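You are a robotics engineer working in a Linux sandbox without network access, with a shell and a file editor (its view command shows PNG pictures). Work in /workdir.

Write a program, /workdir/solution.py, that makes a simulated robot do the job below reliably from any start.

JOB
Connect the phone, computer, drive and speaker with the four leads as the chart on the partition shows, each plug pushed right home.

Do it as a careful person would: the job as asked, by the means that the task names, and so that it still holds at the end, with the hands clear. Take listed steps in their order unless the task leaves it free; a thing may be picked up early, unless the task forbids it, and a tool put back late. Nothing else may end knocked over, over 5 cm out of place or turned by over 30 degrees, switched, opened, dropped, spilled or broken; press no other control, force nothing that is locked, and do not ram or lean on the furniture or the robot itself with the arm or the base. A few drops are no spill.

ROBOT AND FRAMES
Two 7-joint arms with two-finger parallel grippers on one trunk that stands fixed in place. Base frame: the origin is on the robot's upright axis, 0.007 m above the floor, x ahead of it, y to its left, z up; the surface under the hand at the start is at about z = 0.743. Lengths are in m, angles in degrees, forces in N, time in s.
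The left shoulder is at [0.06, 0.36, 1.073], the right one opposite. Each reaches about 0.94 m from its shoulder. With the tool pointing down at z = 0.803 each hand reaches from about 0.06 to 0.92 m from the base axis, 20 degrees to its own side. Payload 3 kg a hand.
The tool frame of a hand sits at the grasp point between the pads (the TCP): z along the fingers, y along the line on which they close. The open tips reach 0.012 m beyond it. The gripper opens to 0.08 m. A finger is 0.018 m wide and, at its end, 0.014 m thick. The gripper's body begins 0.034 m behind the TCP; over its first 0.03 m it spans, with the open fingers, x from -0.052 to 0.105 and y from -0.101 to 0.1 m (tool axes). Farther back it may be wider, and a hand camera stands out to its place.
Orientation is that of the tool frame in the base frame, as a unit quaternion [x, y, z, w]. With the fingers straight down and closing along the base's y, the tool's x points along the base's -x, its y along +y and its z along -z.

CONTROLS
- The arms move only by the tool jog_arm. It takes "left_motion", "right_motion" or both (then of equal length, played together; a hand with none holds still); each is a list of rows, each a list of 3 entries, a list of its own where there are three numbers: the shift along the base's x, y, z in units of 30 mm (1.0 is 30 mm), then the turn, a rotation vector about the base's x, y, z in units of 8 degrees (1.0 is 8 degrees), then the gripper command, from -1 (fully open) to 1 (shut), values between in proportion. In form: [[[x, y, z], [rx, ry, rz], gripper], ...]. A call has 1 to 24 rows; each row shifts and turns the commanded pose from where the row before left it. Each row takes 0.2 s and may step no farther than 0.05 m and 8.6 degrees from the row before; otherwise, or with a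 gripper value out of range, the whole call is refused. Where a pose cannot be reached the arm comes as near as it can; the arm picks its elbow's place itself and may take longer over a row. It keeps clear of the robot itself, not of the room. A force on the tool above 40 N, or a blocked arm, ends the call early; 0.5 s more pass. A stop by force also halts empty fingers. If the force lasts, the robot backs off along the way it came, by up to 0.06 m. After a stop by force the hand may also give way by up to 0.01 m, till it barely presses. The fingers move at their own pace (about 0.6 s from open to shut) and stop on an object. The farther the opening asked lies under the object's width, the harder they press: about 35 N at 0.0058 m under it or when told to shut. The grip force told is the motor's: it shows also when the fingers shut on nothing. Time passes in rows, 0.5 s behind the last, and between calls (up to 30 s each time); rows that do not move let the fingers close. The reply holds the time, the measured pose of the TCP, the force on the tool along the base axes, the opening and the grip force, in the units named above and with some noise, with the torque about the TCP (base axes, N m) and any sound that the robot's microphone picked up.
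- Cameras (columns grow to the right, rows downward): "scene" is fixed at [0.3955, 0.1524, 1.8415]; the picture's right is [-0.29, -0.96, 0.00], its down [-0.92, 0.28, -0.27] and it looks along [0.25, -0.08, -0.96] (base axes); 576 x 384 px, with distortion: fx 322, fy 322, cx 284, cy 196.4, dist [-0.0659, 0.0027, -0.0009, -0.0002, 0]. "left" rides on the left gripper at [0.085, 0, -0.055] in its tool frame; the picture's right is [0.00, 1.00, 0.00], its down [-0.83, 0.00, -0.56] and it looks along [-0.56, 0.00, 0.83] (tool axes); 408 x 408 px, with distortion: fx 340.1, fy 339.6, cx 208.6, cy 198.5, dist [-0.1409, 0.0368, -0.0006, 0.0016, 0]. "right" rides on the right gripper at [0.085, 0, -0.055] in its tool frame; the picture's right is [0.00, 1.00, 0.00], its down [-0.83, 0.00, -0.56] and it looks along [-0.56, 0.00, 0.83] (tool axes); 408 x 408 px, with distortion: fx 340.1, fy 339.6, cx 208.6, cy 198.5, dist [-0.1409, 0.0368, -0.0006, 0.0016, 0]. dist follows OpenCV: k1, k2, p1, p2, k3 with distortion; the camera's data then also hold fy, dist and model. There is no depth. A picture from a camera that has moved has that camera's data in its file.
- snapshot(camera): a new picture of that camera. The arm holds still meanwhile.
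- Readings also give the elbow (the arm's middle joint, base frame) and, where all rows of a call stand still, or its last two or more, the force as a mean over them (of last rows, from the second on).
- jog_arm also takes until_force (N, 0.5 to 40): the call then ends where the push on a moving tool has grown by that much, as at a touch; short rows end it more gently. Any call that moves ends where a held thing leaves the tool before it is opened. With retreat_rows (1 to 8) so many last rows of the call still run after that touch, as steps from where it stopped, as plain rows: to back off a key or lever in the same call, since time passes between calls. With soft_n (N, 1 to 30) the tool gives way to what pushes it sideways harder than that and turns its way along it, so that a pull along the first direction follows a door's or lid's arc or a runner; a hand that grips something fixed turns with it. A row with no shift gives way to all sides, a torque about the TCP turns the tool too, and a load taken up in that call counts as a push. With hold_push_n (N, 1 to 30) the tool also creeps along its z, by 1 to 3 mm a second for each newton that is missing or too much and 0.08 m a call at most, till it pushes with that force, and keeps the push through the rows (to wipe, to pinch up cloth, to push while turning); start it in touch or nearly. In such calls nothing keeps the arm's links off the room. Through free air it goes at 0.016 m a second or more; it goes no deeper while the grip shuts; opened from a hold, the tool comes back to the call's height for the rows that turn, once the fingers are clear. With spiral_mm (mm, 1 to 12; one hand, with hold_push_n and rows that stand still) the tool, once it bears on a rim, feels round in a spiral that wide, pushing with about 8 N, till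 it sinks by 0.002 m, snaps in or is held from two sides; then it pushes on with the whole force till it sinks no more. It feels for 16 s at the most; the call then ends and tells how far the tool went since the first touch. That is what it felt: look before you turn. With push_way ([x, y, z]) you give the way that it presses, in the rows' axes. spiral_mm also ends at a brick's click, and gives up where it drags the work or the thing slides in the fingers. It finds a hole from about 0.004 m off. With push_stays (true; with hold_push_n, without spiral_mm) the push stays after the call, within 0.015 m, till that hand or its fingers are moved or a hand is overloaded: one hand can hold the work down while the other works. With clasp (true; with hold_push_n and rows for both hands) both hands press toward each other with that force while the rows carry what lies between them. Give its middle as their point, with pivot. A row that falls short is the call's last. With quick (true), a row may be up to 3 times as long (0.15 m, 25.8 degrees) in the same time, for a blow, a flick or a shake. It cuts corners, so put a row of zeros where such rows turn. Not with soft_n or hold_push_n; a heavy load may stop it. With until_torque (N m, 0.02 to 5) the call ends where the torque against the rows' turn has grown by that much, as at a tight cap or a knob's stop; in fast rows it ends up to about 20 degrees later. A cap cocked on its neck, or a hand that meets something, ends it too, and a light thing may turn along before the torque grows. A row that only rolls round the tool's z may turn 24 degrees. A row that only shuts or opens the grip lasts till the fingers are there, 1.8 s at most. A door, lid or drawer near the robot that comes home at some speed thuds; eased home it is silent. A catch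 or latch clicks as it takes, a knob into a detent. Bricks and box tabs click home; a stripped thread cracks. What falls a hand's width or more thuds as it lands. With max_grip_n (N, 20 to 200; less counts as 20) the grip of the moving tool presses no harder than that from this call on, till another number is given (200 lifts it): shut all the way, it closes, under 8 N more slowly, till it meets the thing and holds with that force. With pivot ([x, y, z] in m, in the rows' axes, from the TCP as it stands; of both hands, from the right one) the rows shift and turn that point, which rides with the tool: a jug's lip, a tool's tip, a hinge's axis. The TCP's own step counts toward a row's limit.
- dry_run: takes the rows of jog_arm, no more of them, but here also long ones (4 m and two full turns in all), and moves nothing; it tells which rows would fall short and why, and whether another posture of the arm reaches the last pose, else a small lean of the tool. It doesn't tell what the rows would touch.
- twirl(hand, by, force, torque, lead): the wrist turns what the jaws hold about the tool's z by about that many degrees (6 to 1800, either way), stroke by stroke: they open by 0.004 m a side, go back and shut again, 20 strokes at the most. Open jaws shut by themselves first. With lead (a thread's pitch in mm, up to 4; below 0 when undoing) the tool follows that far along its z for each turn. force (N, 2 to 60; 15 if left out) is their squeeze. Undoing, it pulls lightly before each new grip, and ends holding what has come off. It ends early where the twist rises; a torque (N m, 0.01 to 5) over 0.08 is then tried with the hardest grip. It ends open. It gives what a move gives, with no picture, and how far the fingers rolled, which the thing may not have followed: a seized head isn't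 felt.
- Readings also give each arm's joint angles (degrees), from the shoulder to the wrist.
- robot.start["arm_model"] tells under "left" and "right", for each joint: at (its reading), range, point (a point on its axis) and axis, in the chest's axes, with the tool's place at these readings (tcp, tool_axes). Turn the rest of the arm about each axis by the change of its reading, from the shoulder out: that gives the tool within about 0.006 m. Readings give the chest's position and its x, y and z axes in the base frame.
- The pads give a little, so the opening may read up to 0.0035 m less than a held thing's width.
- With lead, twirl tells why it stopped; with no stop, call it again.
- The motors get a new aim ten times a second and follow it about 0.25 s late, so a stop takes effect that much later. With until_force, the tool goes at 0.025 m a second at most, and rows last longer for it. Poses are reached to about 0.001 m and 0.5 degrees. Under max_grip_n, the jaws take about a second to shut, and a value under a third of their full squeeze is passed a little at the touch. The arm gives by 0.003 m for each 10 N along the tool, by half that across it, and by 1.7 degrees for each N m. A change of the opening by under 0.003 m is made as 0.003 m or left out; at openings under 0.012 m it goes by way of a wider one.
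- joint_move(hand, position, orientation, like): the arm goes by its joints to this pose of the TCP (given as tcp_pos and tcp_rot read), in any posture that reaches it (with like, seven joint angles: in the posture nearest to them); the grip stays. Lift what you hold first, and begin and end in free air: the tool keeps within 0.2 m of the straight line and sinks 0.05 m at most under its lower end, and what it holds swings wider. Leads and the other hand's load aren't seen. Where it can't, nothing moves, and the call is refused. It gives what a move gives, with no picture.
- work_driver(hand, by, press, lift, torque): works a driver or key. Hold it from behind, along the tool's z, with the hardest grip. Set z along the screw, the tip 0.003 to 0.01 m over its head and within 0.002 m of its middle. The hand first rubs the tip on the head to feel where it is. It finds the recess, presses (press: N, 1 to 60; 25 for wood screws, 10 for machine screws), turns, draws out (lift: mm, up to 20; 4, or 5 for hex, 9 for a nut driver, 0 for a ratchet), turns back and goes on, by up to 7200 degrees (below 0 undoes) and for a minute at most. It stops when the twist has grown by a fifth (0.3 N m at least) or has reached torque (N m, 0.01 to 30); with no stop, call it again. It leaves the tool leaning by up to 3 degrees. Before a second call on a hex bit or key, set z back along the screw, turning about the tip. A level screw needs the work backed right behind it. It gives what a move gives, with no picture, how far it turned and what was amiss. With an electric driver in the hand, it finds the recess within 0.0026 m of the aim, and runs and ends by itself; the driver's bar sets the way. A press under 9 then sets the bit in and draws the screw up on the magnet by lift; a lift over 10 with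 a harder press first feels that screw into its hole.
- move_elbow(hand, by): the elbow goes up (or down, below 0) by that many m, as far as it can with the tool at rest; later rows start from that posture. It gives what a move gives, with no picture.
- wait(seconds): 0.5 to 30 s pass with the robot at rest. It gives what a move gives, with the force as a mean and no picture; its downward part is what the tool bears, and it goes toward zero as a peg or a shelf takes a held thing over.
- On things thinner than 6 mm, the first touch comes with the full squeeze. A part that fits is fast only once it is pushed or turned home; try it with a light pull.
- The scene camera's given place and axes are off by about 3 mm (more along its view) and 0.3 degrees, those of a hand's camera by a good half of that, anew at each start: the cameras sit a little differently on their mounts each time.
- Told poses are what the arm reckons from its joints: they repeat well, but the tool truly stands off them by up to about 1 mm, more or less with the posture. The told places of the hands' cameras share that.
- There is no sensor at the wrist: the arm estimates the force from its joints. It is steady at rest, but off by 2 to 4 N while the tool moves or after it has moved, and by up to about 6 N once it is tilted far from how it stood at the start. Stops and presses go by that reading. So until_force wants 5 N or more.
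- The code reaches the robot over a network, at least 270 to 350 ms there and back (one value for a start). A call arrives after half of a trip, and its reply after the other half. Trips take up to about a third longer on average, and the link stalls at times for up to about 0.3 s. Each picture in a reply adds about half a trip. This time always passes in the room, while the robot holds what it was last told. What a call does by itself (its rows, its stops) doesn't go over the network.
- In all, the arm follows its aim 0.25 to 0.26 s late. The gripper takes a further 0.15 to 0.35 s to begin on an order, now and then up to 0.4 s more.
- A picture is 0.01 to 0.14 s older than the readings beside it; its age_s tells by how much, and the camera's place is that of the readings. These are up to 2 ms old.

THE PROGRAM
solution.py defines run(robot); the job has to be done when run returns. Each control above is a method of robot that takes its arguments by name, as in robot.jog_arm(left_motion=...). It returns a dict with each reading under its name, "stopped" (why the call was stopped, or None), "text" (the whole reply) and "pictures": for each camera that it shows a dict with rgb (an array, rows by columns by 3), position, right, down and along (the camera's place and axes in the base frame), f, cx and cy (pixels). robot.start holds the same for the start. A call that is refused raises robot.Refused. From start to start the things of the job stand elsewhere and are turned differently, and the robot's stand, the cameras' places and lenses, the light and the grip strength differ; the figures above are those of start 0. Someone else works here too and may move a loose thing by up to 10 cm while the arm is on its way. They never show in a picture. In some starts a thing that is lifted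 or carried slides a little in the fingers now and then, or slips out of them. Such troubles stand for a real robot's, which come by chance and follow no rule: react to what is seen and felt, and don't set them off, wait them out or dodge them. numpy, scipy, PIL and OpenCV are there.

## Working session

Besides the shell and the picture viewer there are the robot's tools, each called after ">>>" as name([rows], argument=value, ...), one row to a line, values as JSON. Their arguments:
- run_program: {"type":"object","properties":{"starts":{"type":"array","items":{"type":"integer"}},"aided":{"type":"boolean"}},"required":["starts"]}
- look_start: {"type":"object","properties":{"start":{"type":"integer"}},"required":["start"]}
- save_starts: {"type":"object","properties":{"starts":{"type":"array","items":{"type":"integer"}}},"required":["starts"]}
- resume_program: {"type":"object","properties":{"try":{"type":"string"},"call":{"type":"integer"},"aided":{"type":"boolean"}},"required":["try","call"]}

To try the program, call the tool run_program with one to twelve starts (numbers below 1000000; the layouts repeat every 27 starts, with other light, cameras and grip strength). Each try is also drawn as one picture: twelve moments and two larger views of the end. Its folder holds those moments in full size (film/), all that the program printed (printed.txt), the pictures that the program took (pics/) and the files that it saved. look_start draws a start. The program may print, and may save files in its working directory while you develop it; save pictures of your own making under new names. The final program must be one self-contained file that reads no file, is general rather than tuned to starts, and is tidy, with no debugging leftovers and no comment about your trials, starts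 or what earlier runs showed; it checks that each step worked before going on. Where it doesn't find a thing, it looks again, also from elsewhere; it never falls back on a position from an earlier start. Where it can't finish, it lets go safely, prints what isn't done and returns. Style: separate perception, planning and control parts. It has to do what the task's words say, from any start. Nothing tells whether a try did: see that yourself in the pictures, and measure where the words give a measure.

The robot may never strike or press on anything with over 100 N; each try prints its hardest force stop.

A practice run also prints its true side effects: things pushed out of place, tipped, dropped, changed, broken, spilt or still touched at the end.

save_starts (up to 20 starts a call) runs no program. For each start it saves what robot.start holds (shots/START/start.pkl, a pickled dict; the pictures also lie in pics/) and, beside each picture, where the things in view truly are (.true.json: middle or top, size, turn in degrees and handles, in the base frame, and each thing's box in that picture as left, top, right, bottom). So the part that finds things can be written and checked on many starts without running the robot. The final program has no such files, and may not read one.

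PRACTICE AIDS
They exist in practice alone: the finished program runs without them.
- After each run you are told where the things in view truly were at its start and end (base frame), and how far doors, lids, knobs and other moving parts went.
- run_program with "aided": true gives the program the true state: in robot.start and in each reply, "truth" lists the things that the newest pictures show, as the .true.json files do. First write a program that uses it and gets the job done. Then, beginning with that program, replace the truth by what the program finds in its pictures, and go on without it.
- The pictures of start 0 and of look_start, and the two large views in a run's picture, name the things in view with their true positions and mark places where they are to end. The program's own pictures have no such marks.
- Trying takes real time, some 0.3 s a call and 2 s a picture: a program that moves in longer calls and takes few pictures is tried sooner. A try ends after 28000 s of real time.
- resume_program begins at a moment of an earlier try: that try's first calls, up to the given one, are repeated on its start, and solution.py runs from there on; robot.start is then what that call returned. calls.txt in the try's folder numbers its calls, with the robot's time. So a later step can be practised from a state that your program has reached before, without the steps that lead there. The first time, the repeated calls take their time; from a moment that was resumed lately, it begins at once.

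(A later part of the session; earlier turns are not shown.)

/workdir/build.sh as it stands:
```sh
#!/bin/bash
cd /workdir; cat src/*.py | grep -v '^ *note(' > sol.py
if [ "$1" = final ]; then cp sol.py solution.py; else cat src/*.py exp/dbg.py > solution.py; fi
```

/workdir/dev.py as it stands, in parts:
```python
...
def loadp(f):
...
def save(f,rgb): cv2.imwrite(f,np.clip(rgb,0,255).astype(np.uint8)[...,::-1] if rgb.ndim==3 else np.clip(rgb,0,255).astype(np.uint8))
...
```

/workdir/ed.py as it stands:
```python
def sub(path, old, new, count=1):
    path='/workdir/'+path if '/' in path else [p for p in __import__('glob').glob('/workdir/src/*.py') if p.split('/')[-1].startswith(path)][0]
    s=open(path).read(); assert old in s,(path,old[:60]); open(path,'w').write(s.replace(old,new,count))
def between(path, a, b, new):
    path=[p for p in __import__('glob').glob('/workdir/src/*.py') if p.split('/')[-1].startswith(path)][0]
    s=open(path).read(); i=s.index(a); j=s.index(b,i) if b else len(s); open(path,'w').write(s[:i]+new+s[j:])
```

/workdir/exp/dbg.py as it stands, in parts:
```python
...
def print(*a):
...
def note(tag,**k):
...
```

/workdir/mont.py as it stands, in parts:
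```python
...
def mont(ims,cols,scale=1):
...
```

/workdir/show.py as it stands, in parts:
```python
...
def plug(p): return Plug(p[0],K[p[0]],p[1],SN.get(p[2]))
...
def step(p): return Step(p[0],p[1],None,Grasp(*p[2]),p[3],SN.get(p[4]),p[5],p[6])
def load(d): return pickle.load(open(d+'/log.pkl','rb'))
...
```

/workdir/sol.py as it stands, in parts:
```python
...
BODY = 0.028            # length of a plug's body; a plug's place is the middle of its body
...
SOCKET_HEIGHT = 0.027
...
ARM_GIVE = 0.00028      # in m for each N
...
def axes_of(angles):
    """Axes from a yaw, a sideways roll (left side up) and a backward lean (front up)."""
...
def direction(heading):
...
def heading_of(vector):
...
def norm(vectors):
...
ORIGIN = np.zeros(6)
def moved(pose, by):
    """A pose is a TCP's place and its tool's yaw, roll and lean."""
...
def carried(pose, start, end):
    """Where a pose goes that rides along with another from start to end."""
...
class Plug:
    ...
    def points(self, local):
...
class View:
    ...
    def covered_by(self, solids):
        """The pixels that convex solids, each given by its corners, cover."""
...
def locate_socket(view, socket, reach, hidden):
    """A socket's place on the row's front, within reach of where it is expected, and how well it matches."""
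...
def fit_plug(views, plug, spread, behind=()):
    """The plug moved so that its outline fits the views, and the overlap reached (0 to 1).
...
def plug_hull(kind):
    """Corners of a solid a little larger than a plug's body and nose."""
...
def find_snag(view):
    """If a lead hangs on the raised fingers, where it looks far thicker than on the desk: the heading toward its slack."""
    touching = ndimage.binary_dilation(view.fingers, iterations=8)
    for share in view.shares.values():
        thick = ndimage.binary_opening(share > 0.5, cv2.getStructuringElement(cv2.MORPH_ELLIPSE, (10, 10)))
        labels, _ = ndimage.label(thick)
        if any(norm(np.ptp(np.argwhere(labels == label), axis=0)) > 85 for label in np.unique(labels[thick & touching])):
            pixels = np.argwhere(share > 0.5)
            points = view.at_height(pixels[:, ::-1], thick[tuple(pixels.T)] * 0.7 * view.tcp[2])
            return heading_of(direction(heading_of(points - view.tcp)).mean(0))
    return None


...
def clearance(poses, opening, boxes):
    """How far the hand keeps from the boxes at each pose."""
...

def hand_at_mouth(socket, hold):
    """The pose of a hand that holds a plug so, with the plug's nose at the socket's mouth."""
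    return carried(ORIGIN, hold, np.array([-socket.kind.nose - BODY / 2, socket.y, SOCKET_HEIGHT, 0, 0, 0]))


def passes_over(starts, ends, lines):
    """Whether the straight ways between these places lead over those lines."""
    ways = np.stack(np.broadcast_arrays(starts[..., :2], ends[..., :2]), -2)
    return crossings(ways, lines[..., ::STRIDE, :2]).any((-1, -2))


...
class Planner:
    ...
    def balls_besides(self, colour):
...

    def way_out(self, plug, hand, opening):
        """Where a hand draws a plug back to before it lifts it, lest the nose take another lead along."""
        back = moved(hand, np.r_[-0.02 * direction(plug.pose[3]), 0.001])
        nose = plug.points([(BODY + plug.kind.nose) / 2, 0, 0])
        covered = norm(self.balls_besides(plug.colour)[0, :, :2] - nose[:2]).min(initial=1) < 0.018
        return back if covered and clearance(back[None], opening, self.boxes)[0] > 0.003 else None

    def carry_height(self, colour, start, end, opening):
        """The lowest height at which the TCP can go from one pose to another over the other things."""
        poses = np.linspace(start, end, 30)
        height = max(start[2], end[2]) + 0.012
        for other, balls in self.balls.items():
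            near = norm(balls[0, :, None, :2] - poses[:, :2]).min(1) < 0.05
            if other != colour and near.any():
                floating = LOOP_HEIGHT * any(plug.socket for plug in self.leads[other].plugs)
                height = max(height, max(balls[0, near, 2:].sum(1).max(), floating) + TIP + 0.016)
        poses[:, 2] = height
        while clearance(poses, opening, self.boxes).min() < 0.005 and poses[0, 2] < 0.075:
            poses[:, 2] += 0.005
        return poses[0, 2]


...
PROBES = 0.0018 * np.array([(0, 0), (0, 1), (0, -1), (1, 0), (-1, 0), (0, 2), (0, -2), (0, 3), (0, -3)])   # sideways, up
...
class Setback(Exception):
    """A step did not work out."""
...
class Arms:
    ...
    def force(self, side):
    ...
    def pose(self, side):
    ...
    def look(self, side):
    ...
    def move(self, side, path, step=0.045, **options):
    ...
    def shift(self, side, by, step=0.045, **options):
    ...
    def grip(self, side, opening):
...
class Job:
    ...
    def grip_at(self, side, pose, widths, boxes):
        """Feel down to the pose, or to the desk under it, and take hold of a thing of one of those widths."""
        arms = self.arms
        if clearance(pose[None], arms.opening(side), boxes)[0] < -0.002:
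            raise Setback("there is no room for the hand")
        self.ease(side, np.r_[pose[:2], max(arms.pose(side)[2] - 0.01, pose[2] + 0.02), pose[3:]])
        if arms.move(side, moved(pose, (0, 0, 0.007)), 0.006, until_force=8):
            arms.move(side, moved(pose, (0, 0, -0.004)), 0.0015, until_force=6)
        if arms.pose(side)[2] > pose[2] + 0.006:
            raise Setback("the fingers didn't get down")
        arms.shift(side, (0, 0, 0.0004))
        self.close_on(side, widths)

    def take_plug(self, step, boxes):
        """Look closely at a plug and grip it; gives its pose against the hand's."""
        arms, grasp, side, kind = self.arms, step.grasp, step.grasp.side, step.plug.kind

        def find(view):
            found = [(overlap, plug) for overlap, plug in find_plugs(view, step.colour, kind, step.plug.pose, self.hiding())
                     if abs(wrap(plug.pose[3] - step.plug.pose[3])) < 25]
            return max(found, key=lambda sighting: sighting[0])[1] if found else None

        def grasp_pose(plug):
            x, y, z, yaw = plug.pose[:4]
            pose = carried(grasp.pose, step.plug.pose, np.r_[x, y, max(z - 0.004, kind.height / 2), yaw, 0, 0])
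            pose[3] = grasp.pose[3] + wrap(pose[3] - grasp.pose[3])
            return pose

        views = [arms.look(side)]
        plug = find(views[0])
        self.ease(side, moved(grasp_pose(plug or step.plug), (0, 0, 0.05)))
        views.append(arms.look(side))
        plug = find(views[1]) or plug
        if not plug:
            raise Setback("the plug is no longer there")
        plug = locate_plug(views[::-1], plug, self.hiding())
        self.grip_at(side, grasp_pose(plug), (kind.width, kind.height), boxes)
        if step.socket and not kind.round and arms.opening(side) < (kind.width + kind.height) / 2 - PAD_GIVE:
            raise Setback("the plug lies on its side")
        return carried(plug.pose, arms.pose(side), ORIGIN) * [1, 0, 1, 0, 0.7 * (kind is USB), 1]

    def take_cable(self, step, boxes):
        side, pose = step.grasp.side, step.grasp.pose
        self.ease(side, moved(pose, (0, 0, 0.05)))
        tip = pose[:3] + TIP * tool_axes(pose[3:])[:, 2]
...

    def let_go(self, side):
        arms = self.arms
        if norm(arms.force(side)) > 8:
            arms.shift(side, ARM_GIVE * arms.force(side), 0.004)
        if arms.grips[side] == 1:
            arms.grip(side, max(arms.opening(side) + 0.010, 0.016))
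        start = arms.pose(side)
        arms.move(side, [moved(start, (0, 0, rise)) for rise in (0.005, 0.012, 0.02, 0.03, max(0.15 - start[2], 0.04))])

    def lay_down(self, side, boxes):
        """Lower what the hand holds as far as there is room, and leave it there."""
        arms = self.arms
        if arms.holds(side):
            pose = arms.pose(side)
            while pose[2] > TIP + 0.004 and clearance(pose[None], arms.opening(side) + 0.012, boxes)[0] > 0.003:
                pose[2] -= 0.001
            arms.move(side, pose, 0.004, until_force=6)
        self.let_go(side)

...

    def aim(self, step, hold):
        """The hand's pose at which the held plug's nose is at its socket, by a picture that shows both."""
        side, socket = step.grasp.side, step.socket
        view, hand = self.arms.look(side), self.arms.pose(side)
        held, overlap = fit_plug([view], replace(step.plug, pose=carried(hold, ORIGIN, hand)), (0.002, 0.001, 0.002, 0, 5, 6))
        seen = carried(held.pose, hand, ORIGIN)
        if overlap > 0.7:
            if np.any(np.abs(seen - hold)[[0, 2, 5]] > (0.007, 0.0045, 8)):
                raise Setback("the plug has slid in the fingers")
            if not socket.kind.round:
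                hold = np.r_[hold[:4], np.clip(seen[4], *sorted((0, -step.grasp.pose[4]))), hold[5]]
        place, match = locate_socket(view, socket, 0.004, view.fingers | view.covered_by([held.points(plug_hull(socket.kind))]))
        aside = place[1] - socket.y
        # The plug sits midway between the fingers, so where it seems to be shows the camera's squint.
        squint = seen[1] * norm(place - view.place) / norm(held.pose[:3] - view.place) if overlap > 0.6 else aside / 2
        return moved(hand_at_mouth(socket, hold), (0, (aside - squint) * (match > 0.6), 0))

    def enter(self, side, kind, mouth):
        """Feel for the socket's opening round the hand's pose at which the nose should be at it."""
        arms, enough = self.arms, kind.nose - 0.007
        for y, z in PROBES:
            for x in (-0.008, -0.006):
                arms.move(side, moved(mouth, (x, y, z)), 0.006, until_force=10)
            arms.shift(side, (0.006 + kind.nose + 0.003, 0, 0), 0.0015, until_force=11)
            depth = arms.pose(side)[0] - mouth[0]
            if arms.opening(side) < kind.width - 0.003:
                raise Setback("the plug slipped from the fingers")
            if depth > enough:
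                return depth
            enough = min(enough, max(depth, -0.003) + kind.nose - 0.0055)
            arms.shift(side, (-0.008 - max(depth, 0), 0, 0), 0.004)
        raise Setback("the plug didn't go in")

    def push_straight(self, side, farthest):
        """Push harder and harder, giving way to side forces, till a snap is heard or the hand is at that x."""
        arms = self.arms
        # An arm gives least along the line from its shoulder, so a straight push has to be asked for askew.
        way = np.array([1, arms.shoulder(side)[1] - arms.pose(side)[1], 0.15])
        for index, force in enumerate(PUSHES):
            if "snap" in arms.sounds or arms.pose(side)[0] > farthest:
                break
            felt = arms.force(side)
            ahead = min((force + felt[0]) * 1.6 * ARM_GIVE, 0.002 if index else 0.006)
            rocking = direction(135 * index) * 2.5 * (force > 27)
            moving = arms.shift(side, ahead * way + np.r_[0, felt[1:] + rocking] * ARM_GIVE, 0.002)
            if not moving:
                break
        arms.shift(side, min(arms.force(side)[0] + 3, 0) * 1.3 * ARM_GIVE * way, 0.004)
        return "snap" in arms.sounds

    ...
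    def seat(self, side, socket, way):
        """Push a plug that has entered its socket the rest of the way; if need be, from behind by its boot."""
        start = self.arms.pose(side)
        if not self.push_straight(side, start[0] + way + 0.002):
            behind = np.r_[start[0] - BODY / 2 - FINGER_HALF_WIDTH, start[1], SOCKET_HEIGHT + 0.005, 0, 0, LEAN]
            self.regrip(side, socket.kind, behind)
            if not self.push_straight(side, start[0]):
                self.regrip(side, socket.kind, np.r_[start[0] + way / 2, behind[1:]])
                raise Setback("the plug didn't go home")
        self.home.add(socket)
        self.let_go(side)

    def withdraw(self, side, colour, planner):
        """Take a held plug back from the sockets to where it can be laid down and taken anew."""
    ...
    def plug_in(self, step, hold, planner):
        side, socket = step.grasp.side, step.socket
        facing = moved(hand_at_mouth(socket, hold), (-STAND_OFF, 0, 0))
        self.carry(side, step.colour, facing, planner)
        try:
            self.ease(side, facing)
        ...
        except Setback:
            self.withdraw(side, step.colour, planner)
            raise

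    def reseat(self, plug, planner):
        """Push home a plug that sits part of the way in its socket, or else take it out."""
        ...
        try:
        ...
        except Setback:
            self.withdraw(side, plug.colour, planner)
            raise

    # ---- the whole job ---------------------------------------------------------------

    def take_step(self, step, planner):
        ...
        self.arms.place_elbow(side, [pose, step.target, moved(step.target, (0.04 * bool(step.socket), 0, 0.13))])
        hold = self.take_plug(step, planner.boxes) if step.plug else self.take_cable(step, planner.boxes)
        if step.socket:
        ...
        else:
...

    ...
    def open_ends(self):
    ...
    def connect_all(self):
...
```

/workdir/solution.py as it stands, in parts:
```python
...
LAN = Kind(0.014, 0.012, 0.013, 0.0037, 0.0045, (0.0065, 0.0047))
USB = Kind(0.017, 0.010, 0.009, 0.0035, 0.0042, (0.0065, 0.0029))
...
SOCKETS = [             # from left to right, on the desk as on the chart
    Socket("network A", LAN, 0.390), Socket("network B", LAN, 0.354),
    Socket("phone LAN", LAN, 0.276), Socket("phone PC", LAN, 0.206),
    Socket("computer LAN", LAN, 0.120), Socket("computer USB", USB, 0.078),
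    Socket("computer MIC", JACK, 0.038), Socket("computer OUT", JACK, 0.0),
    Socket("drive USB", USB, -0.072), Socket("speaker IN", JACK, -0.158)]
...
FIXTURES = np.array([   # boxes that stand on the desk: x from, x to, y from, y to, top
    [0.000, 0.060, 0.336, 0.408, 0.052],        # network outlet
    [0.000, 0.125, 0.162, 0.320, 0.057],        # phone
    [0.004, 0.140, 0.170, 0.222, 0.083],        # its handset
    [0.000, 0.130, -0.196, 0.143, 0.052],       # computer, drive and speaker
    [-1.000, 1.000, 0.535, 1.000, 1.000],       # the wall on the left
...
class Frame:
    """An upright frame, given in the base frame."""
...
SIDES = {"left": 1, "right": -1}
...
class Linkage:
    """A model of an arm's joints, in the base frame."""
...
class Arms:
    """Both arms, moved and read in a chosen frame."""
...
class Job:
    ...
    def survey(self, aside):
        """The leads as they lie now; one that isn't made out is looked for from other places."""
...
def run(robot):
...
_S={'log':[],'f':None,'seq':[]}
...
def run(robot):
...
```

```bash
cd /workdir && python3 - <<'E'
from ed import *
sub('c','> 85 for label','> 110 for label')
between('f','    def let_go(','    def lay_down(','''    def rise(self, side):
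        """Bring an open hand up; if a lead comes along with it, gives the heading toward that lead's slack."""
        arms, start = self.arms, self.arms.pose(side)
        arms.move(side, [moved(start, (0, 0, rise)) for rise in (0.005, 0.012, 0.02, 0.03)])
        free = arms.move(side, np.r_[start[:2], 0.16, start[3:]], until_force=9)
        view = arms.look(side)
        note("risen", side=side, free=str(free), snag=str(find_snag(view)), views=[view])
        if not free and norm(arms.force(side)[:2]) > 6:
            return heading_of(arms.force(side))
        return find_snag(view)

    def let_go(self, side, boxes):
        """Open and come up; a lead that clings to the fingers is slackened till it falls off."""
        arms = self.arms
        if norm(arms.force(side)) > 8:
            arms.shift(side, ARM_GIVE * arms.force(side), 0.004)
        if arms.grips[side] == 1:
            arms.grip(side, max(arms.opening(side) + 0.010, 0.016))
        for opening, aside in ((0.06, 0), (0.01, 50), (0.06, -50), (None, None)):
            heading = self.rise(side)
            if heading is None or not opening:
                return
            here = arms.pose(side)
            there = np.r_[here[:2] + 0.04 * direction(heading + aside), 0.03, here[3] + aside / 2, 0, 0]
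            while there[2] < here[2] and clearance(np.linspace(there, here, 5), 0.06, boxes).min() < 0.008:
                there[2] += 0.01
            if there[2] < here[2]:
                arms.move(side, there, until_force=7)
            arms.grip(side, opening)

''')
sub('f','''until_force=6)
        self.let_go(side)''','''until_force=6)
        self.let_go(side, boxes)''')
sub('f','''        self.home.add(socket)
        self.let_go(side)
''','''        self.home.add(socket)
''')
sub('f','''            self.withdraw(side, step.colour, planner)
            raise
''','''            self.withdraw(side, step.colour, planner)
            raise
        self.let_go(side, planner.boxes)
''')
sub('f','''            self.withdraw(side, plug.colour, planner)
            raise
''','''            self.withdraw(side, plug.colour, planner)
            raise
        self.let_go(side, planner.boxes)
''')
E
./build.sh; cat exp/w0.py; tail -n 12 runs/020_start155/calls.txt | head -4 | cut -c1-120; tail -n 12 runs/021_start155/calls.txt | head -4| cut -c1-120; cat tmp/off.txt
```

```text
def run(robot):
    np.set_printoptions(suppress=True,precision=1,linewidth=200)
    A=Arms.__new__(Arms); A.robot=robot; A.reply=robot.start; A.grips={'left':1.,'right':1.}; A.sounds=set()
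    side=min(SIDES,key=lambda s:A.reply[s+'_tcp_pos'][2]); A.shoulder=lambda s:np.array([.06,.36*SIDES[s],1.07])
    A.frame=Frame(); A.frame=Frame((0,0,0),A.pose(side)[3]); p0=A.pose(side)
    def say(t): print(t,(A.pose(side)-p0)*[1e3,1e3,1e3,1,1,1],A.force(side),A.reply[side+'_wrist_torque'],A.sounds,str(A.reply['stopped'])[:110],round(A.reply['time_s']-robot.start['time_s'],1))
    way=A.frame.axes[:,0].tolist(); still=[[0,0,0],[0,0,0],1.]
    say('start')
250 547.7 s jog_arm
251 549.1 s jog_arm
252 556.9 s jog_arm
253 559.7 s jog_arm
292 648.3 s jog_arm
293 649.6 s jog_arm
294 655.2 s jog_arm
295 658.0 s jog_arm
```

```bash
cd /workdir && tail -n 10 runs/020_start155/calls.txt | tr '\n' ';'; echo; tail -n 10 runs/021_start155/calls.txt | tr '\n' ';'; cat > mkres.py <<'E'
"""usage: mkres.py RUN body.py : solution.py = sources + logging + a run() that rebuilds the job's state from that run"""
import sys,pickle,numpy as np,subprocess
d='runs/'+sys.argv[1]; L=pickle.load(open(d+'/log.pkl','rb')); r=[r for r in L if r['tag']=='survey'][0]; V=r['views']
S=pickle.load(open('shots/0/start.pkl','rb')); ink=[x for x in L if x['tag']=='plan'][0]['ink']
subprocess.run('./build.sh'); s=open('solution.py').read()
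s+=f'''
def _run(robot):
    J=Job.__new__(Job); A=J.arms=Arms.__new__(Arms); A.robot=robot; A.reply=robot.start; A.sounds=set(); A.frame=Frame({tuple(map(float,r['frame'][0]))},{float(r['frame'][1])})
    A.grips={{s:1. if A.reply[s+'_grip_force']>10 else float(np.clip(1-2*A.opening(s)/.08,-1,1)) for s in SIDES}}; A.mounts={{'left':np.array({V[0][2].tolist()}),'right':np.array({V[1][2].tolist()})}}
    M={S['arm_model']}; A.linkages={{s:Linkage(M[s],robot.start['chest position']) for s in SIDES}}
    N={{s.name:s for s in SOCKETS}}; J.wiring={{'red':[N['computer USB'],N['drive USB']],'yellow':[N['network B'],N['phone LAN']],'green':[N['computer OUT'],N['speaker IN']],'blue':[N['phone PC'],N['computer LAN']]}}
    J.home=set(); J.history=[]; J.cartridges=np.array({ink.tolist()}); note('job',job=J); _S['seq'].append('>'); side=min(SIDES,key=lambda s:A.pose(s)[2])
'''+''.join('    '+l for l in open(sys.argv[2]))
open('solution.py','w').write(s)
E
cat > exp/b1.py <<'E'
J.let_go(side,np.vstack([FIXTURES,J.cartridges]))
J.survey(0)
E
python3 mkres.py 019_start155 exp/b1.py; cat tmp/off.txt
```

```text
252 556.9 s jog_arm;253 559.7 s jog_arm;254 561.1 s jog_arm;255 561.4 s snapshot;256 563.0 s jog_arm;257 563.3 s snapshot;258 565.0 s jog_arm;259 565.3 s snapshot;260 567.3 s jog_arm;261 567.6 s snapshot;
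294 655.2 s jog_arm;295 658.0 s jog_arm;296 659.4 s jog_arm;297 659.7 s snapshot;298 661.3 s jog_arm;299 661.6 s snapshot;300 663.4 s jog_arm;301 663.7 s snapshot;302 665.7 s jog_arm;303 666.0 s snapshot;
```

>>> resume_program(try="019_start155", call=254)

```text
start 155: the program ran to its end; ended at 598 s after 18 calls; force stops 0; side effects: none; picture: runs/025_start155/film.png
truly, at the start (base frame, m): yellow lead middle [0.568, 0.18, 0.746]; yellow plug middle [0.505, 0.338, 0.748], turned 55.0 degrees; yellow plug middle [0.529, -0.002, 0.747], turned 158.0 degrees; green lead middle [0.601, 0.157, 0.744]; green plug middle [0.65, 0.339, 0.746], turned -27.0 degrees; green plug middle [0.596, -0.03, 0.746], turned -166.0 degrees; blue lead middle [0.581, 0.181, 0.744]; blue plug middle [0.585, 0.372, 0.747], turned -6.0 degrees; blue plug middle [0.633, 0.014, 0.748], turned -116.0 degrees; red lead middle [0.711, 0.086, 0.745]; red plug middle [0.657, 0.259, 0.746], turned 33.0 degrees; red plug middle [0.674, -0.091, 0.746], turned 145.0 degrees; ink cartridge middle [0.639, -0.204, 0.774], turned -87.0 degrees; ink cartridge middle [0.638, -0.24, 0.774], turned 93.0 degrees; ink cartridge middle [0.643, -0.276, 0.774], turned -87.0 degrees; ink cartridge middle [0.642, -0.313, 0.774], turned 93.0 degrees
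truly, at the end (base frame, m): yellow lead middle [0.473, 0.174, 0.744]; yellow plug middle [0.511, 0.358, 0.747], turned -14.0 degrees; yellow plug middle [0.508, -0.004, 0.747], turned -147.0 degrees; green lead middle [0.534, 0.166, 0.744]; green plug middle [0.57, 0.341, 0.746], turned -34.0 degrees; green plug middle [0.596, -0.005, 0.746], turned -136.0 degrees; blue lead middle [0.615, 0.193, 0.755]; blue plug middle [0.715, 0.234, 0.768], turned -87.0 degrees; blue plug middle [0.72, 0.147, 0.768], turned -86.0 degrees; red lead middle [0.635, -0.005, 0.77]; red plug middle [0.72, 0.104, 0.768], turned -82.0 degrees; red plug middle [0.727, -0.045, 0.769], turned -85.0 degrees; ink cartridge middle [0.639, -0.204, 0.774], turned -87.0 degrees; ink cartridge middle [0.638, -0.24, 0.774], turned 93.0 degrees; ink cartridge middle [0.643, -0.276, 0.774], turned -87.0 degrees; cartridge holder middle [0.64, -0.258, 0.75], turned -87.0 degrees
> real 40 cpu 3 elbow 0.41
```

>>> resume_program(try="019_start155", call=296)

```text
start 155: the program ran to its end; ended at 687 s after 12 calls; force stops 0; side effects: none; picture: runs/026_start155/film.png
truly, at the start (base frame, m): yellow lead middle [0.568, 0.18, 0.746]; yellow plug middle [0.505, 0.338, 0.748], turned 55.0 degrees; yellow plug middle [0.529, -0.002, 0.747], turned 158.0 degrees; green lead middle [0.601, 0.157, 0.744]; green plug middle [0.65, 0.339, 0.746], turned -27.0 degrees; green plug middle [0.596, -0.03, 0.746], turned -166.0 degrees; blue lead middle [0.581, 0.181, 0.744]; blue plug middle [0.585, 0.372, 0.747], turned -6.0 degrees; blue plug middle [0.633, 0.014, 0.748], turned -116.0 degrees; red lead middle [0.711, 0.086, 0.745]; red plug middle [0.657, 0.259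, 0.746], turned 33.0 degrees; red plug middle [0.674, -0.091, 0.746], turned 145.0 degrees; ink cartridge middle [0.639, -0.204, 0.774], turned -87.0 degrees; ink cartridge middle [0.638, -0.24, 0.774], turned 93.0 degrees; ink cartridge middle [0.643, -0.276, 0.774], turned -87.0 degrees; ink cartridge middle [0.642, -0.313, 0.774], turned 93.0 degrees
truly, at the end (base frame, m): yellow lead middle [0.473, 0.174, 0.744]; yellow plug middle [0.511, 0.358, 0.747], turned -14.0 degrees; yellow plug middle [0.508, -0.004, 0.747], turned -147.0 degrees; green lead middle [0.534, 0.165, 0.744]; green plug middle [0.569, 0.341, 0.746], turned -34.0 degrees; green plug middle [0.597, -0.006, 0.746], turned -135.0 degrees; blue lead middle [0.615, 0.193, 0.754]; blue plug middle [0.715, 0.234, 0.768], turned -88.0 degrees; blue plug middle [0.72, 0.147, 0.768], turned -86.0 degrees; red lead middle [0.621, 0.059, 0.766]; red plug middle [0.719, 0.105, 0.768], turned -86.0 degrees; red plug middle [0.693, -0.013, 0.746], turned -121.0 degrees; ink cartridge middle [0.639, -0.204, 0.774], turned -87.0 degrees; ink cartridge middle [0.638, -0.24, 0.774], turned 93.0 degrees; ink cartridge middle [0.643, -0.276, 0.774], turned -87.0 degrees; cartridge holder middle [0.64, -0.258, 0.75], turned -87.0 degrees
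> real 35 cpu 3 elbow 0.36
```

```bash
cd /workdir && cat runs/02[56]_start155/log.txt | cut -c1-260; cat tmp/off.txt; python3 - <<'E'
from dev import *
save('tmp/m.png',mont([cv2.resize(loadp(f)['rgb'],(260,260)) for f in sorted(glob.glob('runs/02[56]_start155/pics/*.png'))],4))
E
```

```text
  risen [1] {'free': 'False', 'snag': '-52.4638258538836'} [ 4.6 -1.4 -2.5]  True
  risen [2] {'free': 'False', 'snag': '-52.527007627816936'} [ 6.5  1.7 -0.8]  True
  risen [3] {'free': 'True', 'snag': 'None'} [0.3 0.7 0. ]  False
  tuck  {'was': '[  7.9 -49.1  -4.8 144.3  -3.7  85.2   8.4]', 'ask': '[ -0.4 -48.9   0.9 144.3   0.6  85.    3.5]', 'now': '[-0.2, -49.1, 0.9, 144.4, 0.5, 85.0, 3.6]', 'gain': 'left 2.5 0.0'}
  risen [1] {'free': 'False', 'snag': '-87.00391651743938'} [ 1.  -1.6 -6.8]  True
  risen [2] {'free': 'True', 'snag': 'None'} [-1.  -1.5 -0.8]  False
0 12 b~ y g R r~ R G G B B Y Y 23s
1 17 g~ r~ y R b~ b~ G g Y y r~ B B y Y R G 34s
4 11 g r R G b~ Y G R B B Y 20s
9 11 g~ r~ Y Y b B B G G R R 20s
10 12 b~ R y~ G Y Y r~ b G R B B 29s
13 12 G y b r r G B B R R Y Y 27s
14 11 r~ g B G r G B R Y R Y 22s
17 15 g~ r~ b R r~ b Y Y b R G B g~ G B 29s
19 13 y b g~ R r~ R b~ B B Y Y G G 26s
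21 14 g~ r b R g B R G G y~ Y Y b B 23s
12.8
```

View /workdir/tmp/m.png

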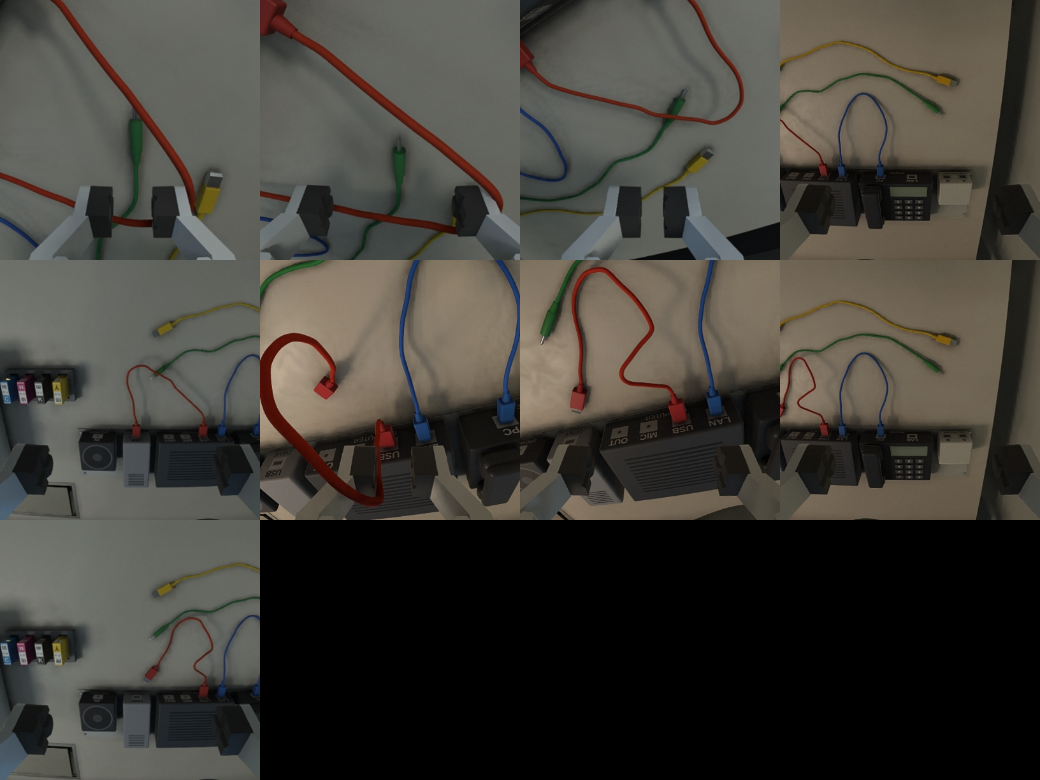

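```bash
cd /workdir && python3 - <<'E'
from ed import *
between('f','        for opening, aside in ((0.06, 0)','    def lay_down(','''        heading = self.rise(side)
        for opening, aside in ((arms.opening(side), 0), (0.05, 30), (0.01, -50), (0.06, 60)):
            if heading is None:
                return
            here = arms.pose(side)
            there = np.r_[here[:2] + 0.04 * direction(heading + aside), 0.03, here[3] + aside / 2, 0, 0]
            while there[2] < 0.16 and clearance(np.linspace(there, here, 5)[:-1], opening, boxes).min() < 0.008:
                there[2] += 0.01
            if there[2] < 0.16:
                arms.move(side, there, until_force=7)
            arms.grip(side, opening)
            heading = self.rise(side)

''')
between('f','    def aim(','    def push_straight(','''    def aim(self, step, hold):
        """By a picture of both, the hand's poses at which the held plug may be at its socket, the likeliest first."""
        side, socket = step.grasp.side, step.socket
        view, hand = self.arms.look(side), self.arms.pose(side)
        held, overlap = fit_plug([view], replace(step.plug, pose=carried(hold, ORIGIN, hand)), (0.002, 0.001, 0.002, 0, 5, 6))
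        seen = carried(held.pose, hand, ORIGIN)
        note("hold", side=side, hold=hold, seen=seen, overlap=overlap, plug=replace(step.plug, pose=carried(hold, ORIGIN, hand)), views=[view])
        if overlap > 0.7 and not socket.kind.round:
            hold = np.r_[hold[:4], np.clip(seen[4], *sorted((0, -step.grasp.pose[4]))), hold[5]]
        place, match = locate_socket(view, socket, 0.004, view.fingers | view.covered_by([held.points(plug_hull(socket.kind))]))
        note("socket", off=place - [0, socket.y, SOCKET_HEIGHT], match=match)
        aside = place[1] - socket.y
        # The plug sits midway between the fingers, so where it seems to be shows the camera's squint.
        squint = seen[1] * norm(place - view.place) / norm(held.pose[:3] - view.place) if overlap > 0.6 else aside / 2
        as_taken, as_seen = ([moved(hand_at_mouth(socket, way), (0, y + (aside - squint) * (match > 0.6), z)) for y, z in PROBES]
                             for way in (hold, np.where([1, 0, 1, 0, 0, 1], seen, hold)))
        if overlap > 0.7 and abs(seen[0] - hold[0]) > 0.007:
            raise Setback("the plug has slid in the fingers")
        if overlap > 0.6 and np.any(np.abs(seen - hold)[[2, 5]] > (0.004, 8)):
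            return as_taken[:1] + as_seen + as_taken[1:]
        return as_taken

    def enter(self, side, kind, mouths):
        """Feel for the socket's opening at those poses; gives how far the plug has gone in."""
        arms, enough = self.arms, kind.nose - 0.007
        for mouth in mouths:
            for x in (-0.008, -0.006):
                arms.move(side, moved(mouth, (x, 0, 0)), 0.006, until_force=10)
            arms.shift(side, (0.006 + kind.nose + 0.003, 0, 0), 0.0015, until_force=11)
            depth = arms.pose(side)[0] - mouth[0]
            note("probe", side=side, depth=depth, off=(mouth - mouths[0])[1:3], lean=mouth[5] / 1000, at=(arms.pose(side) - mouth)[1:3])
            if arms.opening(side) < kind.width - 0.003:
                raise Setback("the plug slipped from the fingers")
            if depth > enough:
                return depth
            enough = min(enough, max(depth, -0.003) + kind.nose - 0.0055)
            arms.shift(side, (-0.008 - max(depth, 0), 0, 0), 0.004)
        raise Setback("the plug didn't go in")

''')
between('d2','def hand_at_mouth(','def passes_over','''def hand_at_mouth(socket, hold):
    """The pose of a hand that holds a plug so, with its nose at the socket's mouth and as level as there is room for."""
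    angles = (0, 0, hold[5] + np.clip(-hold[5], 2, 22))
    middle = (0, socket.y, SOCKET_HEIGHT) - axes_of(angles)[:, 0] * (socket.kind.nose + BODY / 2)
    return carried(ORIGIN, hold, np.r_[middle, angles])


''')
sub('f','''            raise Setback("the plug lies on its side")
        return carried(plug.pose, arms.pose(side), ORIGIN) * [1, 0, 1, 0, 0.7 * (kind is USB), 1]
''','''            raise Setback("the plug lies on its side")
        hold = carried(plug.pose, arms.pose(side), ORIGIN) * [1, 0, 1, 0, 0.7 * (kind is USB), 1]
        for pose in planner.way_out(plug, arms.pose(side), arms.opening(side)):
            arms.move(side, pose, 0.005, until_force=10)
        return hold
''')
sub('f','def take_plug(self, step, boxes):','def take_plug(self, step, planner):')
sub('f','(kind.width, kind.height), boxes)','(kind.width, kind.height), planner.boxes)')
sub('f','self.take_plug(step, planner.boxes)','self.take_plug(step, planner)')
between('d2','    def way_out(','    def carry_height(','''    def way_out(self, plug, hand, opening):
        """The poses, if any, by which a plug is drawn back before it is lifted, lest its nose take another lead along."""
        back = moved(hand, np.r_[-0.02 * direction(plug.pose[3]), 0.003])[None]
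        nose = plug.points([(BODY + plug.kind.nose) / 2, 0, 0])
        covered = norm(self.balls_besides(plug.colour)[0, :, :2] - nose[:2]).min(initial=1) < 0.018
        return back[covered & (clearance(back, opening, self.boxes) > 0.003)]

''')
E
grep -n "^#\|PRINT" runs/019_start154/log.txt | cut -c1-130 | sed -n 10,26p; cat callno.py
```

```text
27:#9 t=436 [36, 37] left green6 -> [-309.  -78.   12. -197.    0.    0.] grasp [-269.   -9.   12. -122.    0.    0.] risk 0.00 co
30:#10 t=483 [39, 40] left blue0 -> [-159.  400.   12. -124.    0.    0.] grasp [-271.  220.   12.  -89.    0.    0.] risk 0.00 co
34:#11 t=531 [43, 44] left green10 -> [-371.  -88.   12.  -67.    0.    0.] grasp [-301.   33.   12. -102.    0.    0.] risk 0.00 
36:#12 t=577 [46, 47] right blue8 -> [-300.  260.   12.   64.    0.    0.] grasp [-300.  120.   12.   64.    0.    0.] risk 0.00 c
38:#13 t=621 [49, 50] left green13 -> [-247. -191.   12.   23.    0.    0.] grasp [-352.   -9.   12.  -52.    0.    0.] risk 0.00 
41:#14 t=671 [52, 53] left blue2 -> [-190.  365.   12.  -17.    0.    0.] grasp [-295.  183.   12.   58.    0.    0.] risk 0.00 co
44:#15 t=716 [55, 56] left green15 -> [-283. -255.   12.  -31.    0.    0.] grasp [-294.  -50.   12. -106.    0.    0.] risk 0.00 
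48:#16 t=765 [59, 60] right blue4 -> [-297.  109.   12.  157.    0.    0.] grasp [-297.  -31.   12.  122.    0.    0.] risk 0.00 c
50:#17 t=812 [62, 63] left green13 -> [-328. -209.   12.   23.    0.    0.] grasp [-328.  -69.   12.  -52.    0.    0.] risk 0.00 
53:#18 t=856 [65, 66] left blue11 -> [-263.   62.   12.    0.    0.    0.] grasp [-333.  -60.   12.  -75.    0.    0.] risk 0.00 c
56:#19 t=900 [68, 69] left blue0 -> [-126.  351.   12.  -33.    0.    0.] grasp [-309.  259.   12.   42.    0.    0.] risk 0.00 co
60:#20 t=946 [72, 73] left green15 -> [-206.  -69.   12.  -74.    0.    0.] grasp [-286.  -69.   12.  -74.    0.    0.] risk 0.00 
63:#21 t=987 [76, 77] left green15 -> [-210. -207.   12.  -48.    0.    0.] grasp [-210.  -67.   12.  -48.    0.    0.] risk 0.00 
66:#22 t=1031 [80, 81] left red15 -> [-313. -122.   12.  -55.    0.    0.] grasp [-109. -124.   12.  -90.    0.    0.] risk 0.00 c
69:#23 t=1079 [84, 85] left blue15 -> phone PC grasp [-162.  295.   13.   41.    0.   10.] risk 0.00 cost 9.76
79:#24 t=1133 [89, 90] right blue12 -> [-235.  249.   12.  136.    0.    0.] grasp [-235.   39.   12.  136.    0.    0.] risk 0.20
81:#25 t=1180 [92, 93] right green0 -> speaker IN grasp [-263.   23.   13.  -65.    0.   10.] risk 0.14 cost 12.18
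import sys
from show import *
d='runs/'+sys.argv[1]; C=[(int(l.split()[0]),float(l.split()[1])) for l in open(d+'/calls.txt')]
for r in load(d):
    if r['step']==int(sys.argv[2]) and r['tag'] in sys.argv[3:]: print(r['tag'],min(C,key=lambda c:abs(c[1]-r['t']))[0],end='; '); F=r['frame']
print(np.round(F[0],4).tolist(),round(F[1],2))
```

```bash
cd /workdir && grep -n "PRINT" runs/019_start154/log.txt | head -3; grep -n "^#2[5-9]" runs/019_start154/log.txt | cut -c1-70; python3 callno.py 019_start154 25 plan; cat > exp/b2.py <<'E'
J.home={p.socket for l in J.survey(0).values() for p in l.plugs if p.socket}
try: J.connect_all()
except Setback as e: print('Stopped',e)
print(len(J.open_ends()).__str__()+' open')
E
python3 mkres.py 019_start154 exp/b2.py
```

```text
98:PRINT green lead: the plug has slid in the fingers; looking again
160:PRINT green lead: the plug has slid in the fingers; looking again
176:PRINT green lead: the plug didn't go in; looking again
81:#25 t=1180 [92, 93] right green0 -> speaker IN grasp [-263.   23.  
90:#26 t=1236 [97, 98] left yellow15 -> [-282.  316.   12.   69.    0.
94:#27 t=1276 [101, 102] right green15 -> computer OUT grasp [-84.  87
101:#28 t=1327 [106, 107] left yellow0 -> network B grasp [-283.  320.
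111:#29 t=1385 [111, 112] left green15 -> [ -55. -105.   12.   -2.    
plan 471; [0.7334, 0.0158, 0.7524] 2.24
```

```bash
cd /workdir && python3 callno.py 019_start154 27 plan
```

```text
plan 516; [0.7334, 0.0158, 0.7524] 2.24
```

>>> resume_program(try="019_start154", call=516, aided=true)

```text
start 154: the program ran to its end; ended at 2384 s after 550 calls; force stops 0; side effects: none; picture: runs/027_start154/film.png
truly, at the start (base frame, m): yellow lead middle [0.518, 0.082, 0.756]; yellow plug middle [0.509, 0.27, 0.759], turned 19.0 degrees; yellow plug middle [0.528, -0.107, 0.759], turned -177.0 degrees; green lead middle [0.642, 0.143, 0.758]; green plug middle [0.638, 0.328, 0.758], turned -8.0 degrees; green plug middle [0.6, -0.021, 0.758], turned 128.0 degrees; blue lead middle [0.634, 0.152, 0.757]; blue plug middle [0.596, 0.336, 0.759], turned -3.0 degrees; blue plug middle [0.684, -0.033, 0.759], turned -178.0 degrees; red lead middle [0.658, 0.073, 0.755]; red plug middle [0.682, 0.262, 0.758], turned -7.0 degrees; red plug middle [0.633, -0.116, 0.758], turned 173.0 degrees; ink cartridge middle [0.627, -0.212, 0.787], turned -88.0 degrees; ink cartridge middle [0.625, -0.25, 0.787], turned 92.0 degrees; ink cartridge middle [0.629, -0.287, 0.787], turned -88.0 degrees; cartridge holder middle [0.627, -0.269, 0.762], turned -88.0 degrees
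truly, at the end (base frame, m): yellow lead middle [0.607, 0.333, 0.766]; yellow plug middle [0.709, 0.369, 0.78], turned -88.0 degrees; yellow plug middle [0.712, 0.291, 0.78], turned -88.0 degrees; green lead middle [0.642, -0.041, 0.771]; green plug middle [0.726, -0.143, 0.78], turned -88.0 degrees; green plug middle [0.721, 0.015, 0.78], turned 92.0 degrees; blue lead middle [0.614, 0.178, 0.767]; blue plug middle [0.714, 0.222, 0.78], turned -89.0 degrees; blue plug middle [0.716, 0.135, 0.78], turned -88.0 degrees; red lead middle [0.623, 0.014, 0.766]; red plug middle [0.716, 0.094, 0.779], turned -89.0 degrees; red plug middle [0.721, -0.056, 0.78], turned -88.0 degrees; ink cartridge middle [0.627, -0.212, 0.787], turned -88.0 degrees; cartridge holder middle [0.627, -0.269, 0.762], turned -88.0 degrees
0 open
> G! Y b~ r~ r b~ G! G B R R Y P! G! G real 1119 cpu 78 elbow 0.41
```

```bash
cd /workdir && awk '/^#/{p=($0~/green/)} /press/{p=1} p' runs/027_start154/log.txt | grep -v "tuck\|risen\|inspect\|socket" | sed "s/'//g" | cut -c1-150 | head -90
```

```text
#0 t=1283 [3, 4] right green15 -> computer OUT grasp [-84.  87.  16.  67.  -7.  10.] risk 0.17 cost 8.25
  located [5, 6] [-78.4  93.5   5.   56.7   0.   -0. ] ERR [ 2.9 -1.1 -4.6] 35.9 tilt 73
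  down [0.2 0.4 0.6] True J [ 31.  55.   8.  83. -19.  31.  -9.] elbow -0.19
  hold [7] [  0.4 -12.3  -9.9] seen [  2.5  -0.9 -11.4  -4.9 -16.3] 0.75 w 0.0094 ERR [ 2.   1.  -4.8] 48.3 tilt 73
  probe  {depth: 3.4, off: [0.0, 0.0], lean: 9.9, at: [1.5, -0.6]} [ 0.3 -0.8 -0.7]  True
  probe  {depth: 5.5, off: [0.0, 1.8], lean: 9.9, at: [-0.7, 1.5]} [ 2.2 -1.4  1.4]  True
  probe  {depth: 3.2, off: [0.0, -1.8], lean: 9.9, at: [0.3, -0.9]} [-0.4 -1.6 -0.6]  True
  probe  {depth: 3.4, off: [1.8, 0.0], lean: 9.9, at: [0.8, -0.4]} [-1.7 -1.8 -0.5]  True
  probe  {depth: 3.3, off: [-1.8, 0.0], lean: 9.9, at: [-0.1, -0.2]} [-1.  -1.1 -0.9]  True
  probe  {depth: 6.0, off: [0.0, 3.6], lean: 9.9, at: [-0.3, -0.4]} [-3.  -3.3  0. ]  True
  probe  {depth: 3.4, off: [0.0, -3.6], lean: 9.9, at: [0.9, -0.5]} [-1.4 -1.  -1.9]  True
  probe  {depth: 6.0, off: [0.0, 5.4], lean: 9.9, at: [-0.5, -1.8]} [-1.3 -0.8 -2.4]  True
  probe  {depth: 3.6, off: [0.0, -5.4], lean: 9.9, at: [0.3, -0.8]} [-1.1 -0.6 -0.9]  True
PRINT green lead: the plug didnt go in; looking again
  at [-81.8 -18.5  45.   -0.3  -0.1   9.8] [ 1.1 -0.5 -1.7] 0.0094 None [34.0, 43.2, -2.9, 99.8, -6.0, 28.8, 35.1]
#6 t=1667 [32, 33] left green15 -> computer OUT grasp [-60.   4.  13.  -1.   0.  10.] risk 0.00 cost 5.81
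  located [34, 35] [-54.    4.7   5.   -4.8   0.   -0. ] ERR [-0.8  1.2 -1.6] 178.4 tilt 86
  down [-0.1 -0.4 -0.2] True J [34. 49. -5. 95. -2. 27. 30.] elbow 0.20
  hold [36] [  1.5  -8.7 -10.1] seen [  2.4   0.4  -8.   -9.2 -18.1] 0.51 w 0.0094 ERR [-0.5  0.6 -1.1] 179.0 tilt 85
  probe  {depth: 6.1, off: [0.0, 0.0], lean: 10.1, at: [0.2, 0.4]} [-3.7 -0.4 -3. ]  True
  probe  {depth: 5.9, off: [0.0, 1.8], lean: 10.1, at: [-0.1, -1.1]} [-2.3 -0.8 -3.3]  True
  probe  {depth: -1.0, off: [0.0, -1.8], lean: 10.1, at: [0.1, -1.4]} [-2.   0.4 -0.7]  True
  probe  {depth: 0.2, off: [1.8, 0.0], lean: 10.1, at: [-0.9, 1.2]} [-2.3  0.3  0.2]  True
  probe  {depth: -0.9, off: [-1.8, 0.0], lean: 10.1, at: [-0.3, -1.4]} [ 0.2  1.7 -2.2]  True
  probe  {depth: 3.8, off: [0.0, 3.6], lean: 10.1, at: [-0.2, -1.7]} [-2.8 -1.7 -2.7]  True
  probe  {depth: -0.9, off: [0.0, -3.6], lean: 10.1, at: [0.5, -0.6]} [-2.3  1.6 -1.8]  True
  probe  {depth: -0.9, off: [0.0, 5.4], lean: 10.1, at: [-0.1, 0.5]} [-1.2  2.  -1.5]  True
  probe  {depth: -0.8, off: [0.0, -5.4], lean: 10.1, at: [0.6, -0.2]} [-1.9  1.2 -1.6]  True
PRINT green lead: the plug didnt go in; looking again
  at [-82.1   1.   42.    0.1   0.3  10.1] [-0.4  1.6  0.1] 0.0094 None [37.6, 43.2, -7.1, 101.0, -2.2, 27.8, 37.0]
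#7 t=1774 [38, 39] left green15 -> computer OUT grasp [-84.   1.  13.   4.   0.  10.] risk 0.00 cost 5.56
  located [40, 41] [-79.    1.3   5.   -0.2   0.   -0. ] ERR [-0.6  1.1 -1.6] 179.0 tilt 85
  down [ 0.1 -0.9 -0.2] True J [ 40.  47.  -9. 100.   2.  26.  34.] elbow 0.19
  hold [42] [ 2.3 -8.9 -9.6] seen [  4.3   0.6  -8.6  -5.4 -14.9] 0.77 w 0.0091 ERR [-1.6  1.  -1.4] 178.2 tilt 85
  probe  {depth: 8.4, off: [0.0, 0.0], lean: 9.6, at: [0.3, -0.3]} [-0.5 -0.4 -2.6]  True
  push 7.4 [-14.2  -0.2  -1.1] 
  push 5.5 [-12.9  -0.5  -1. ] 
  push 4.3 [-12.7  -0.9  -0.3] snap 
  eased 0.0 [-4.8 -1.4 -2.3] snap 
  press  {name: computer OUT}
  push 4.9 [-13.5  -0.1   2.4] 
  push 4.9 [-16.1   0.4   1.4] 
  push 4.8 [-18.9  -0.2   1. ] 
  push 4.5 [-21.1  -2.6  -0.2] 
  push 3.5 [-23.3  -0.8   0.3] 
  push 1.5 [-23.8  -0.7   0. ] 
  push 0.1 [-24.6  -2.1  -1.7] 
  push -2.0 [-25.   -1.2   0.3] 
  eased 0.0 [-3.  -2.1 -3.9] 
  push 21.0 [-14.5   0.3  -0.2] 
  push 21.0 [-17.7   1.5   0.1] 
  push 21.0 [-17.9   0.4   0.4] 
  push 20.9 [-23.3  -0.4  -0.1] 
  push 20.7 [-25.4   0.6  -0.1] 
  push 20.3 [-25.8  -0.5   0.1] 
  push 19.5 [-25.6  -1.8  -1.6] 
  push 18.2 [-27.2  -1.7  -0.9] 
  push 17.9 [-30.6  -1.9  -0.9] 
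  push 17.8 [-33.7   0.6  -0.1] 
  push 17.7 [-31.4   0.1   0.9] 
  push 17.5 [-31.4  -1.8  -0.5] 
  eased 0.0 [-8.6 -0.5 -2.7] 
PRINT green lead: the plug didnt go home; looking again
  at [-82.2   3.8  45.7   0.2   0.1  10.6] [-0.3  1.5  0.4] 0.0091 None [30.5, 42.3, 0.0, 101.6, -12.4, 27.9, 43.4]
#12 t=2205 [74, 75] left green15 -> computer OUT grasp [-85.   2.  13.   1.   0.  10.] risk 0.00 cost 1.03
  located [76, 77] [-79.6   3.2   5.   -3.2   0.   -0. ] ERR [-1.4  1.8 -1.6] 179.0 tilt 84
  down [ 0.4 -0.8  0. ] True J [ 32.  46.  -2. 100.  -9.  25.  38.] elbow 0.21
  hold [78] [  1.   -8.7 -10.1] seen [  2.4  -0.4  -7.3 -14.9 -23.6] 0.54 w 0.0094 ERR [-1.5  0.6 -1.5] 178.4 tilt 85
  probe  {depth: 5.8, off: [0.0, 0.0], lean: 10.1, at: [0.2, 0.4]} [-0.3 -0.8 -1.9]  True
  probe  {depth: 4.5, off: [0.0, 1.8], lean: 10.1, at: [0.2, -1.1]} [ 0.1 -0.4 -1.8]  True
  probe  {depth: -1.3, off: [0.0, -1.8], lean: 10.1, at: [-0.1, -1.3]} [-0.7  0.7 -2.2]  True
  probe  {depth: 6.0, off: [1.8, 0.0], lean: 10.1, at: [-1.2, 0.3]} [-3.   0.9 -1.2]  True
  probe  {depth: -1.5, off: [-1.8, 0.0], lean: 10.1, at: [-0.0, -0.0]} [ 0.1 -0.4 -3.5]  True
  probe  {depth: 3.7, off: [0.0, 3.6], lean: 10.1, at: [0.2, -2.0]} [-2.2  0.9 -3.5]  True
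  probe  {depth: -1.0, off: [0.0, -3.6], lean: 10.1, at: [-0.4, -0.5]} [ 0.1  2.2 -2.5]  True
  probe  {depth: 3.7, off: [0.0, 5.4], lean: 10.1, at: [-0.0, -2.5]} [-1.3  3.  -4.4]  True
  probe  {depth: -0.8, off: [0.0, -5.4], lean: 10.1, at: [0.3, -0.7]} [ 1.5  1.7 -1.8]  True
PRINT green lead: the plug didnt go in; looking again
  at [-82.9   0.7  42.2  -0.    0.2  10. ] [-1.6  1.3 -0.7] 0.0094 None [33.5, 42.9, -2.8, 101.0, -8.1, 28.2, 40.6]
#13 t=2313 [80, 81] left green15 -> computer OUT grasp [-85.   1.  13.  -0.   0.  10.] risk 0.80 cost 1.83
  located [82, 83] [-78.8   1.4   5.   -4.7   0.   -0. ] ERR [-0.5  1.  -1.6] 178.6 tilt 85
  down [ 0.4 -0.4 -0.1] True J [ 35.  47.  -4. 100.  -4.  25.  33.] elbow 0.20
  hold [84] [  1.1  -8.5 -10. ] seen [  1.8   0.   -6.9 -15.2 -22.8] 0.56 w 0.0094 ERR [-0.7  0.7 -2. ] 179.2 tilt 85
  probe  {depth: 0.1, off: [0.0, 0.0], lean: 10.0, at: [-0.2, -0.3]} [-0.5 -0.7  0.4]  True
  probe  {depth: 7.3, off: [0.0, 1.8], lean: 10.0, at: [-0.1, -1.7]} [ 0.5 -1.1 -5.4]  True
  push 7.9 [-14.6  -1.3  -2.6] 
  push 7.5 [-15.4  -1.3  -2.1] 
  push 4.9 [-13.5  -2.7  -2.8] 
  push 3.0 [-16.   -0.7   0. ] snap 
  eased 0.0 [-5.5 -0.7 -2.3] snap 
```

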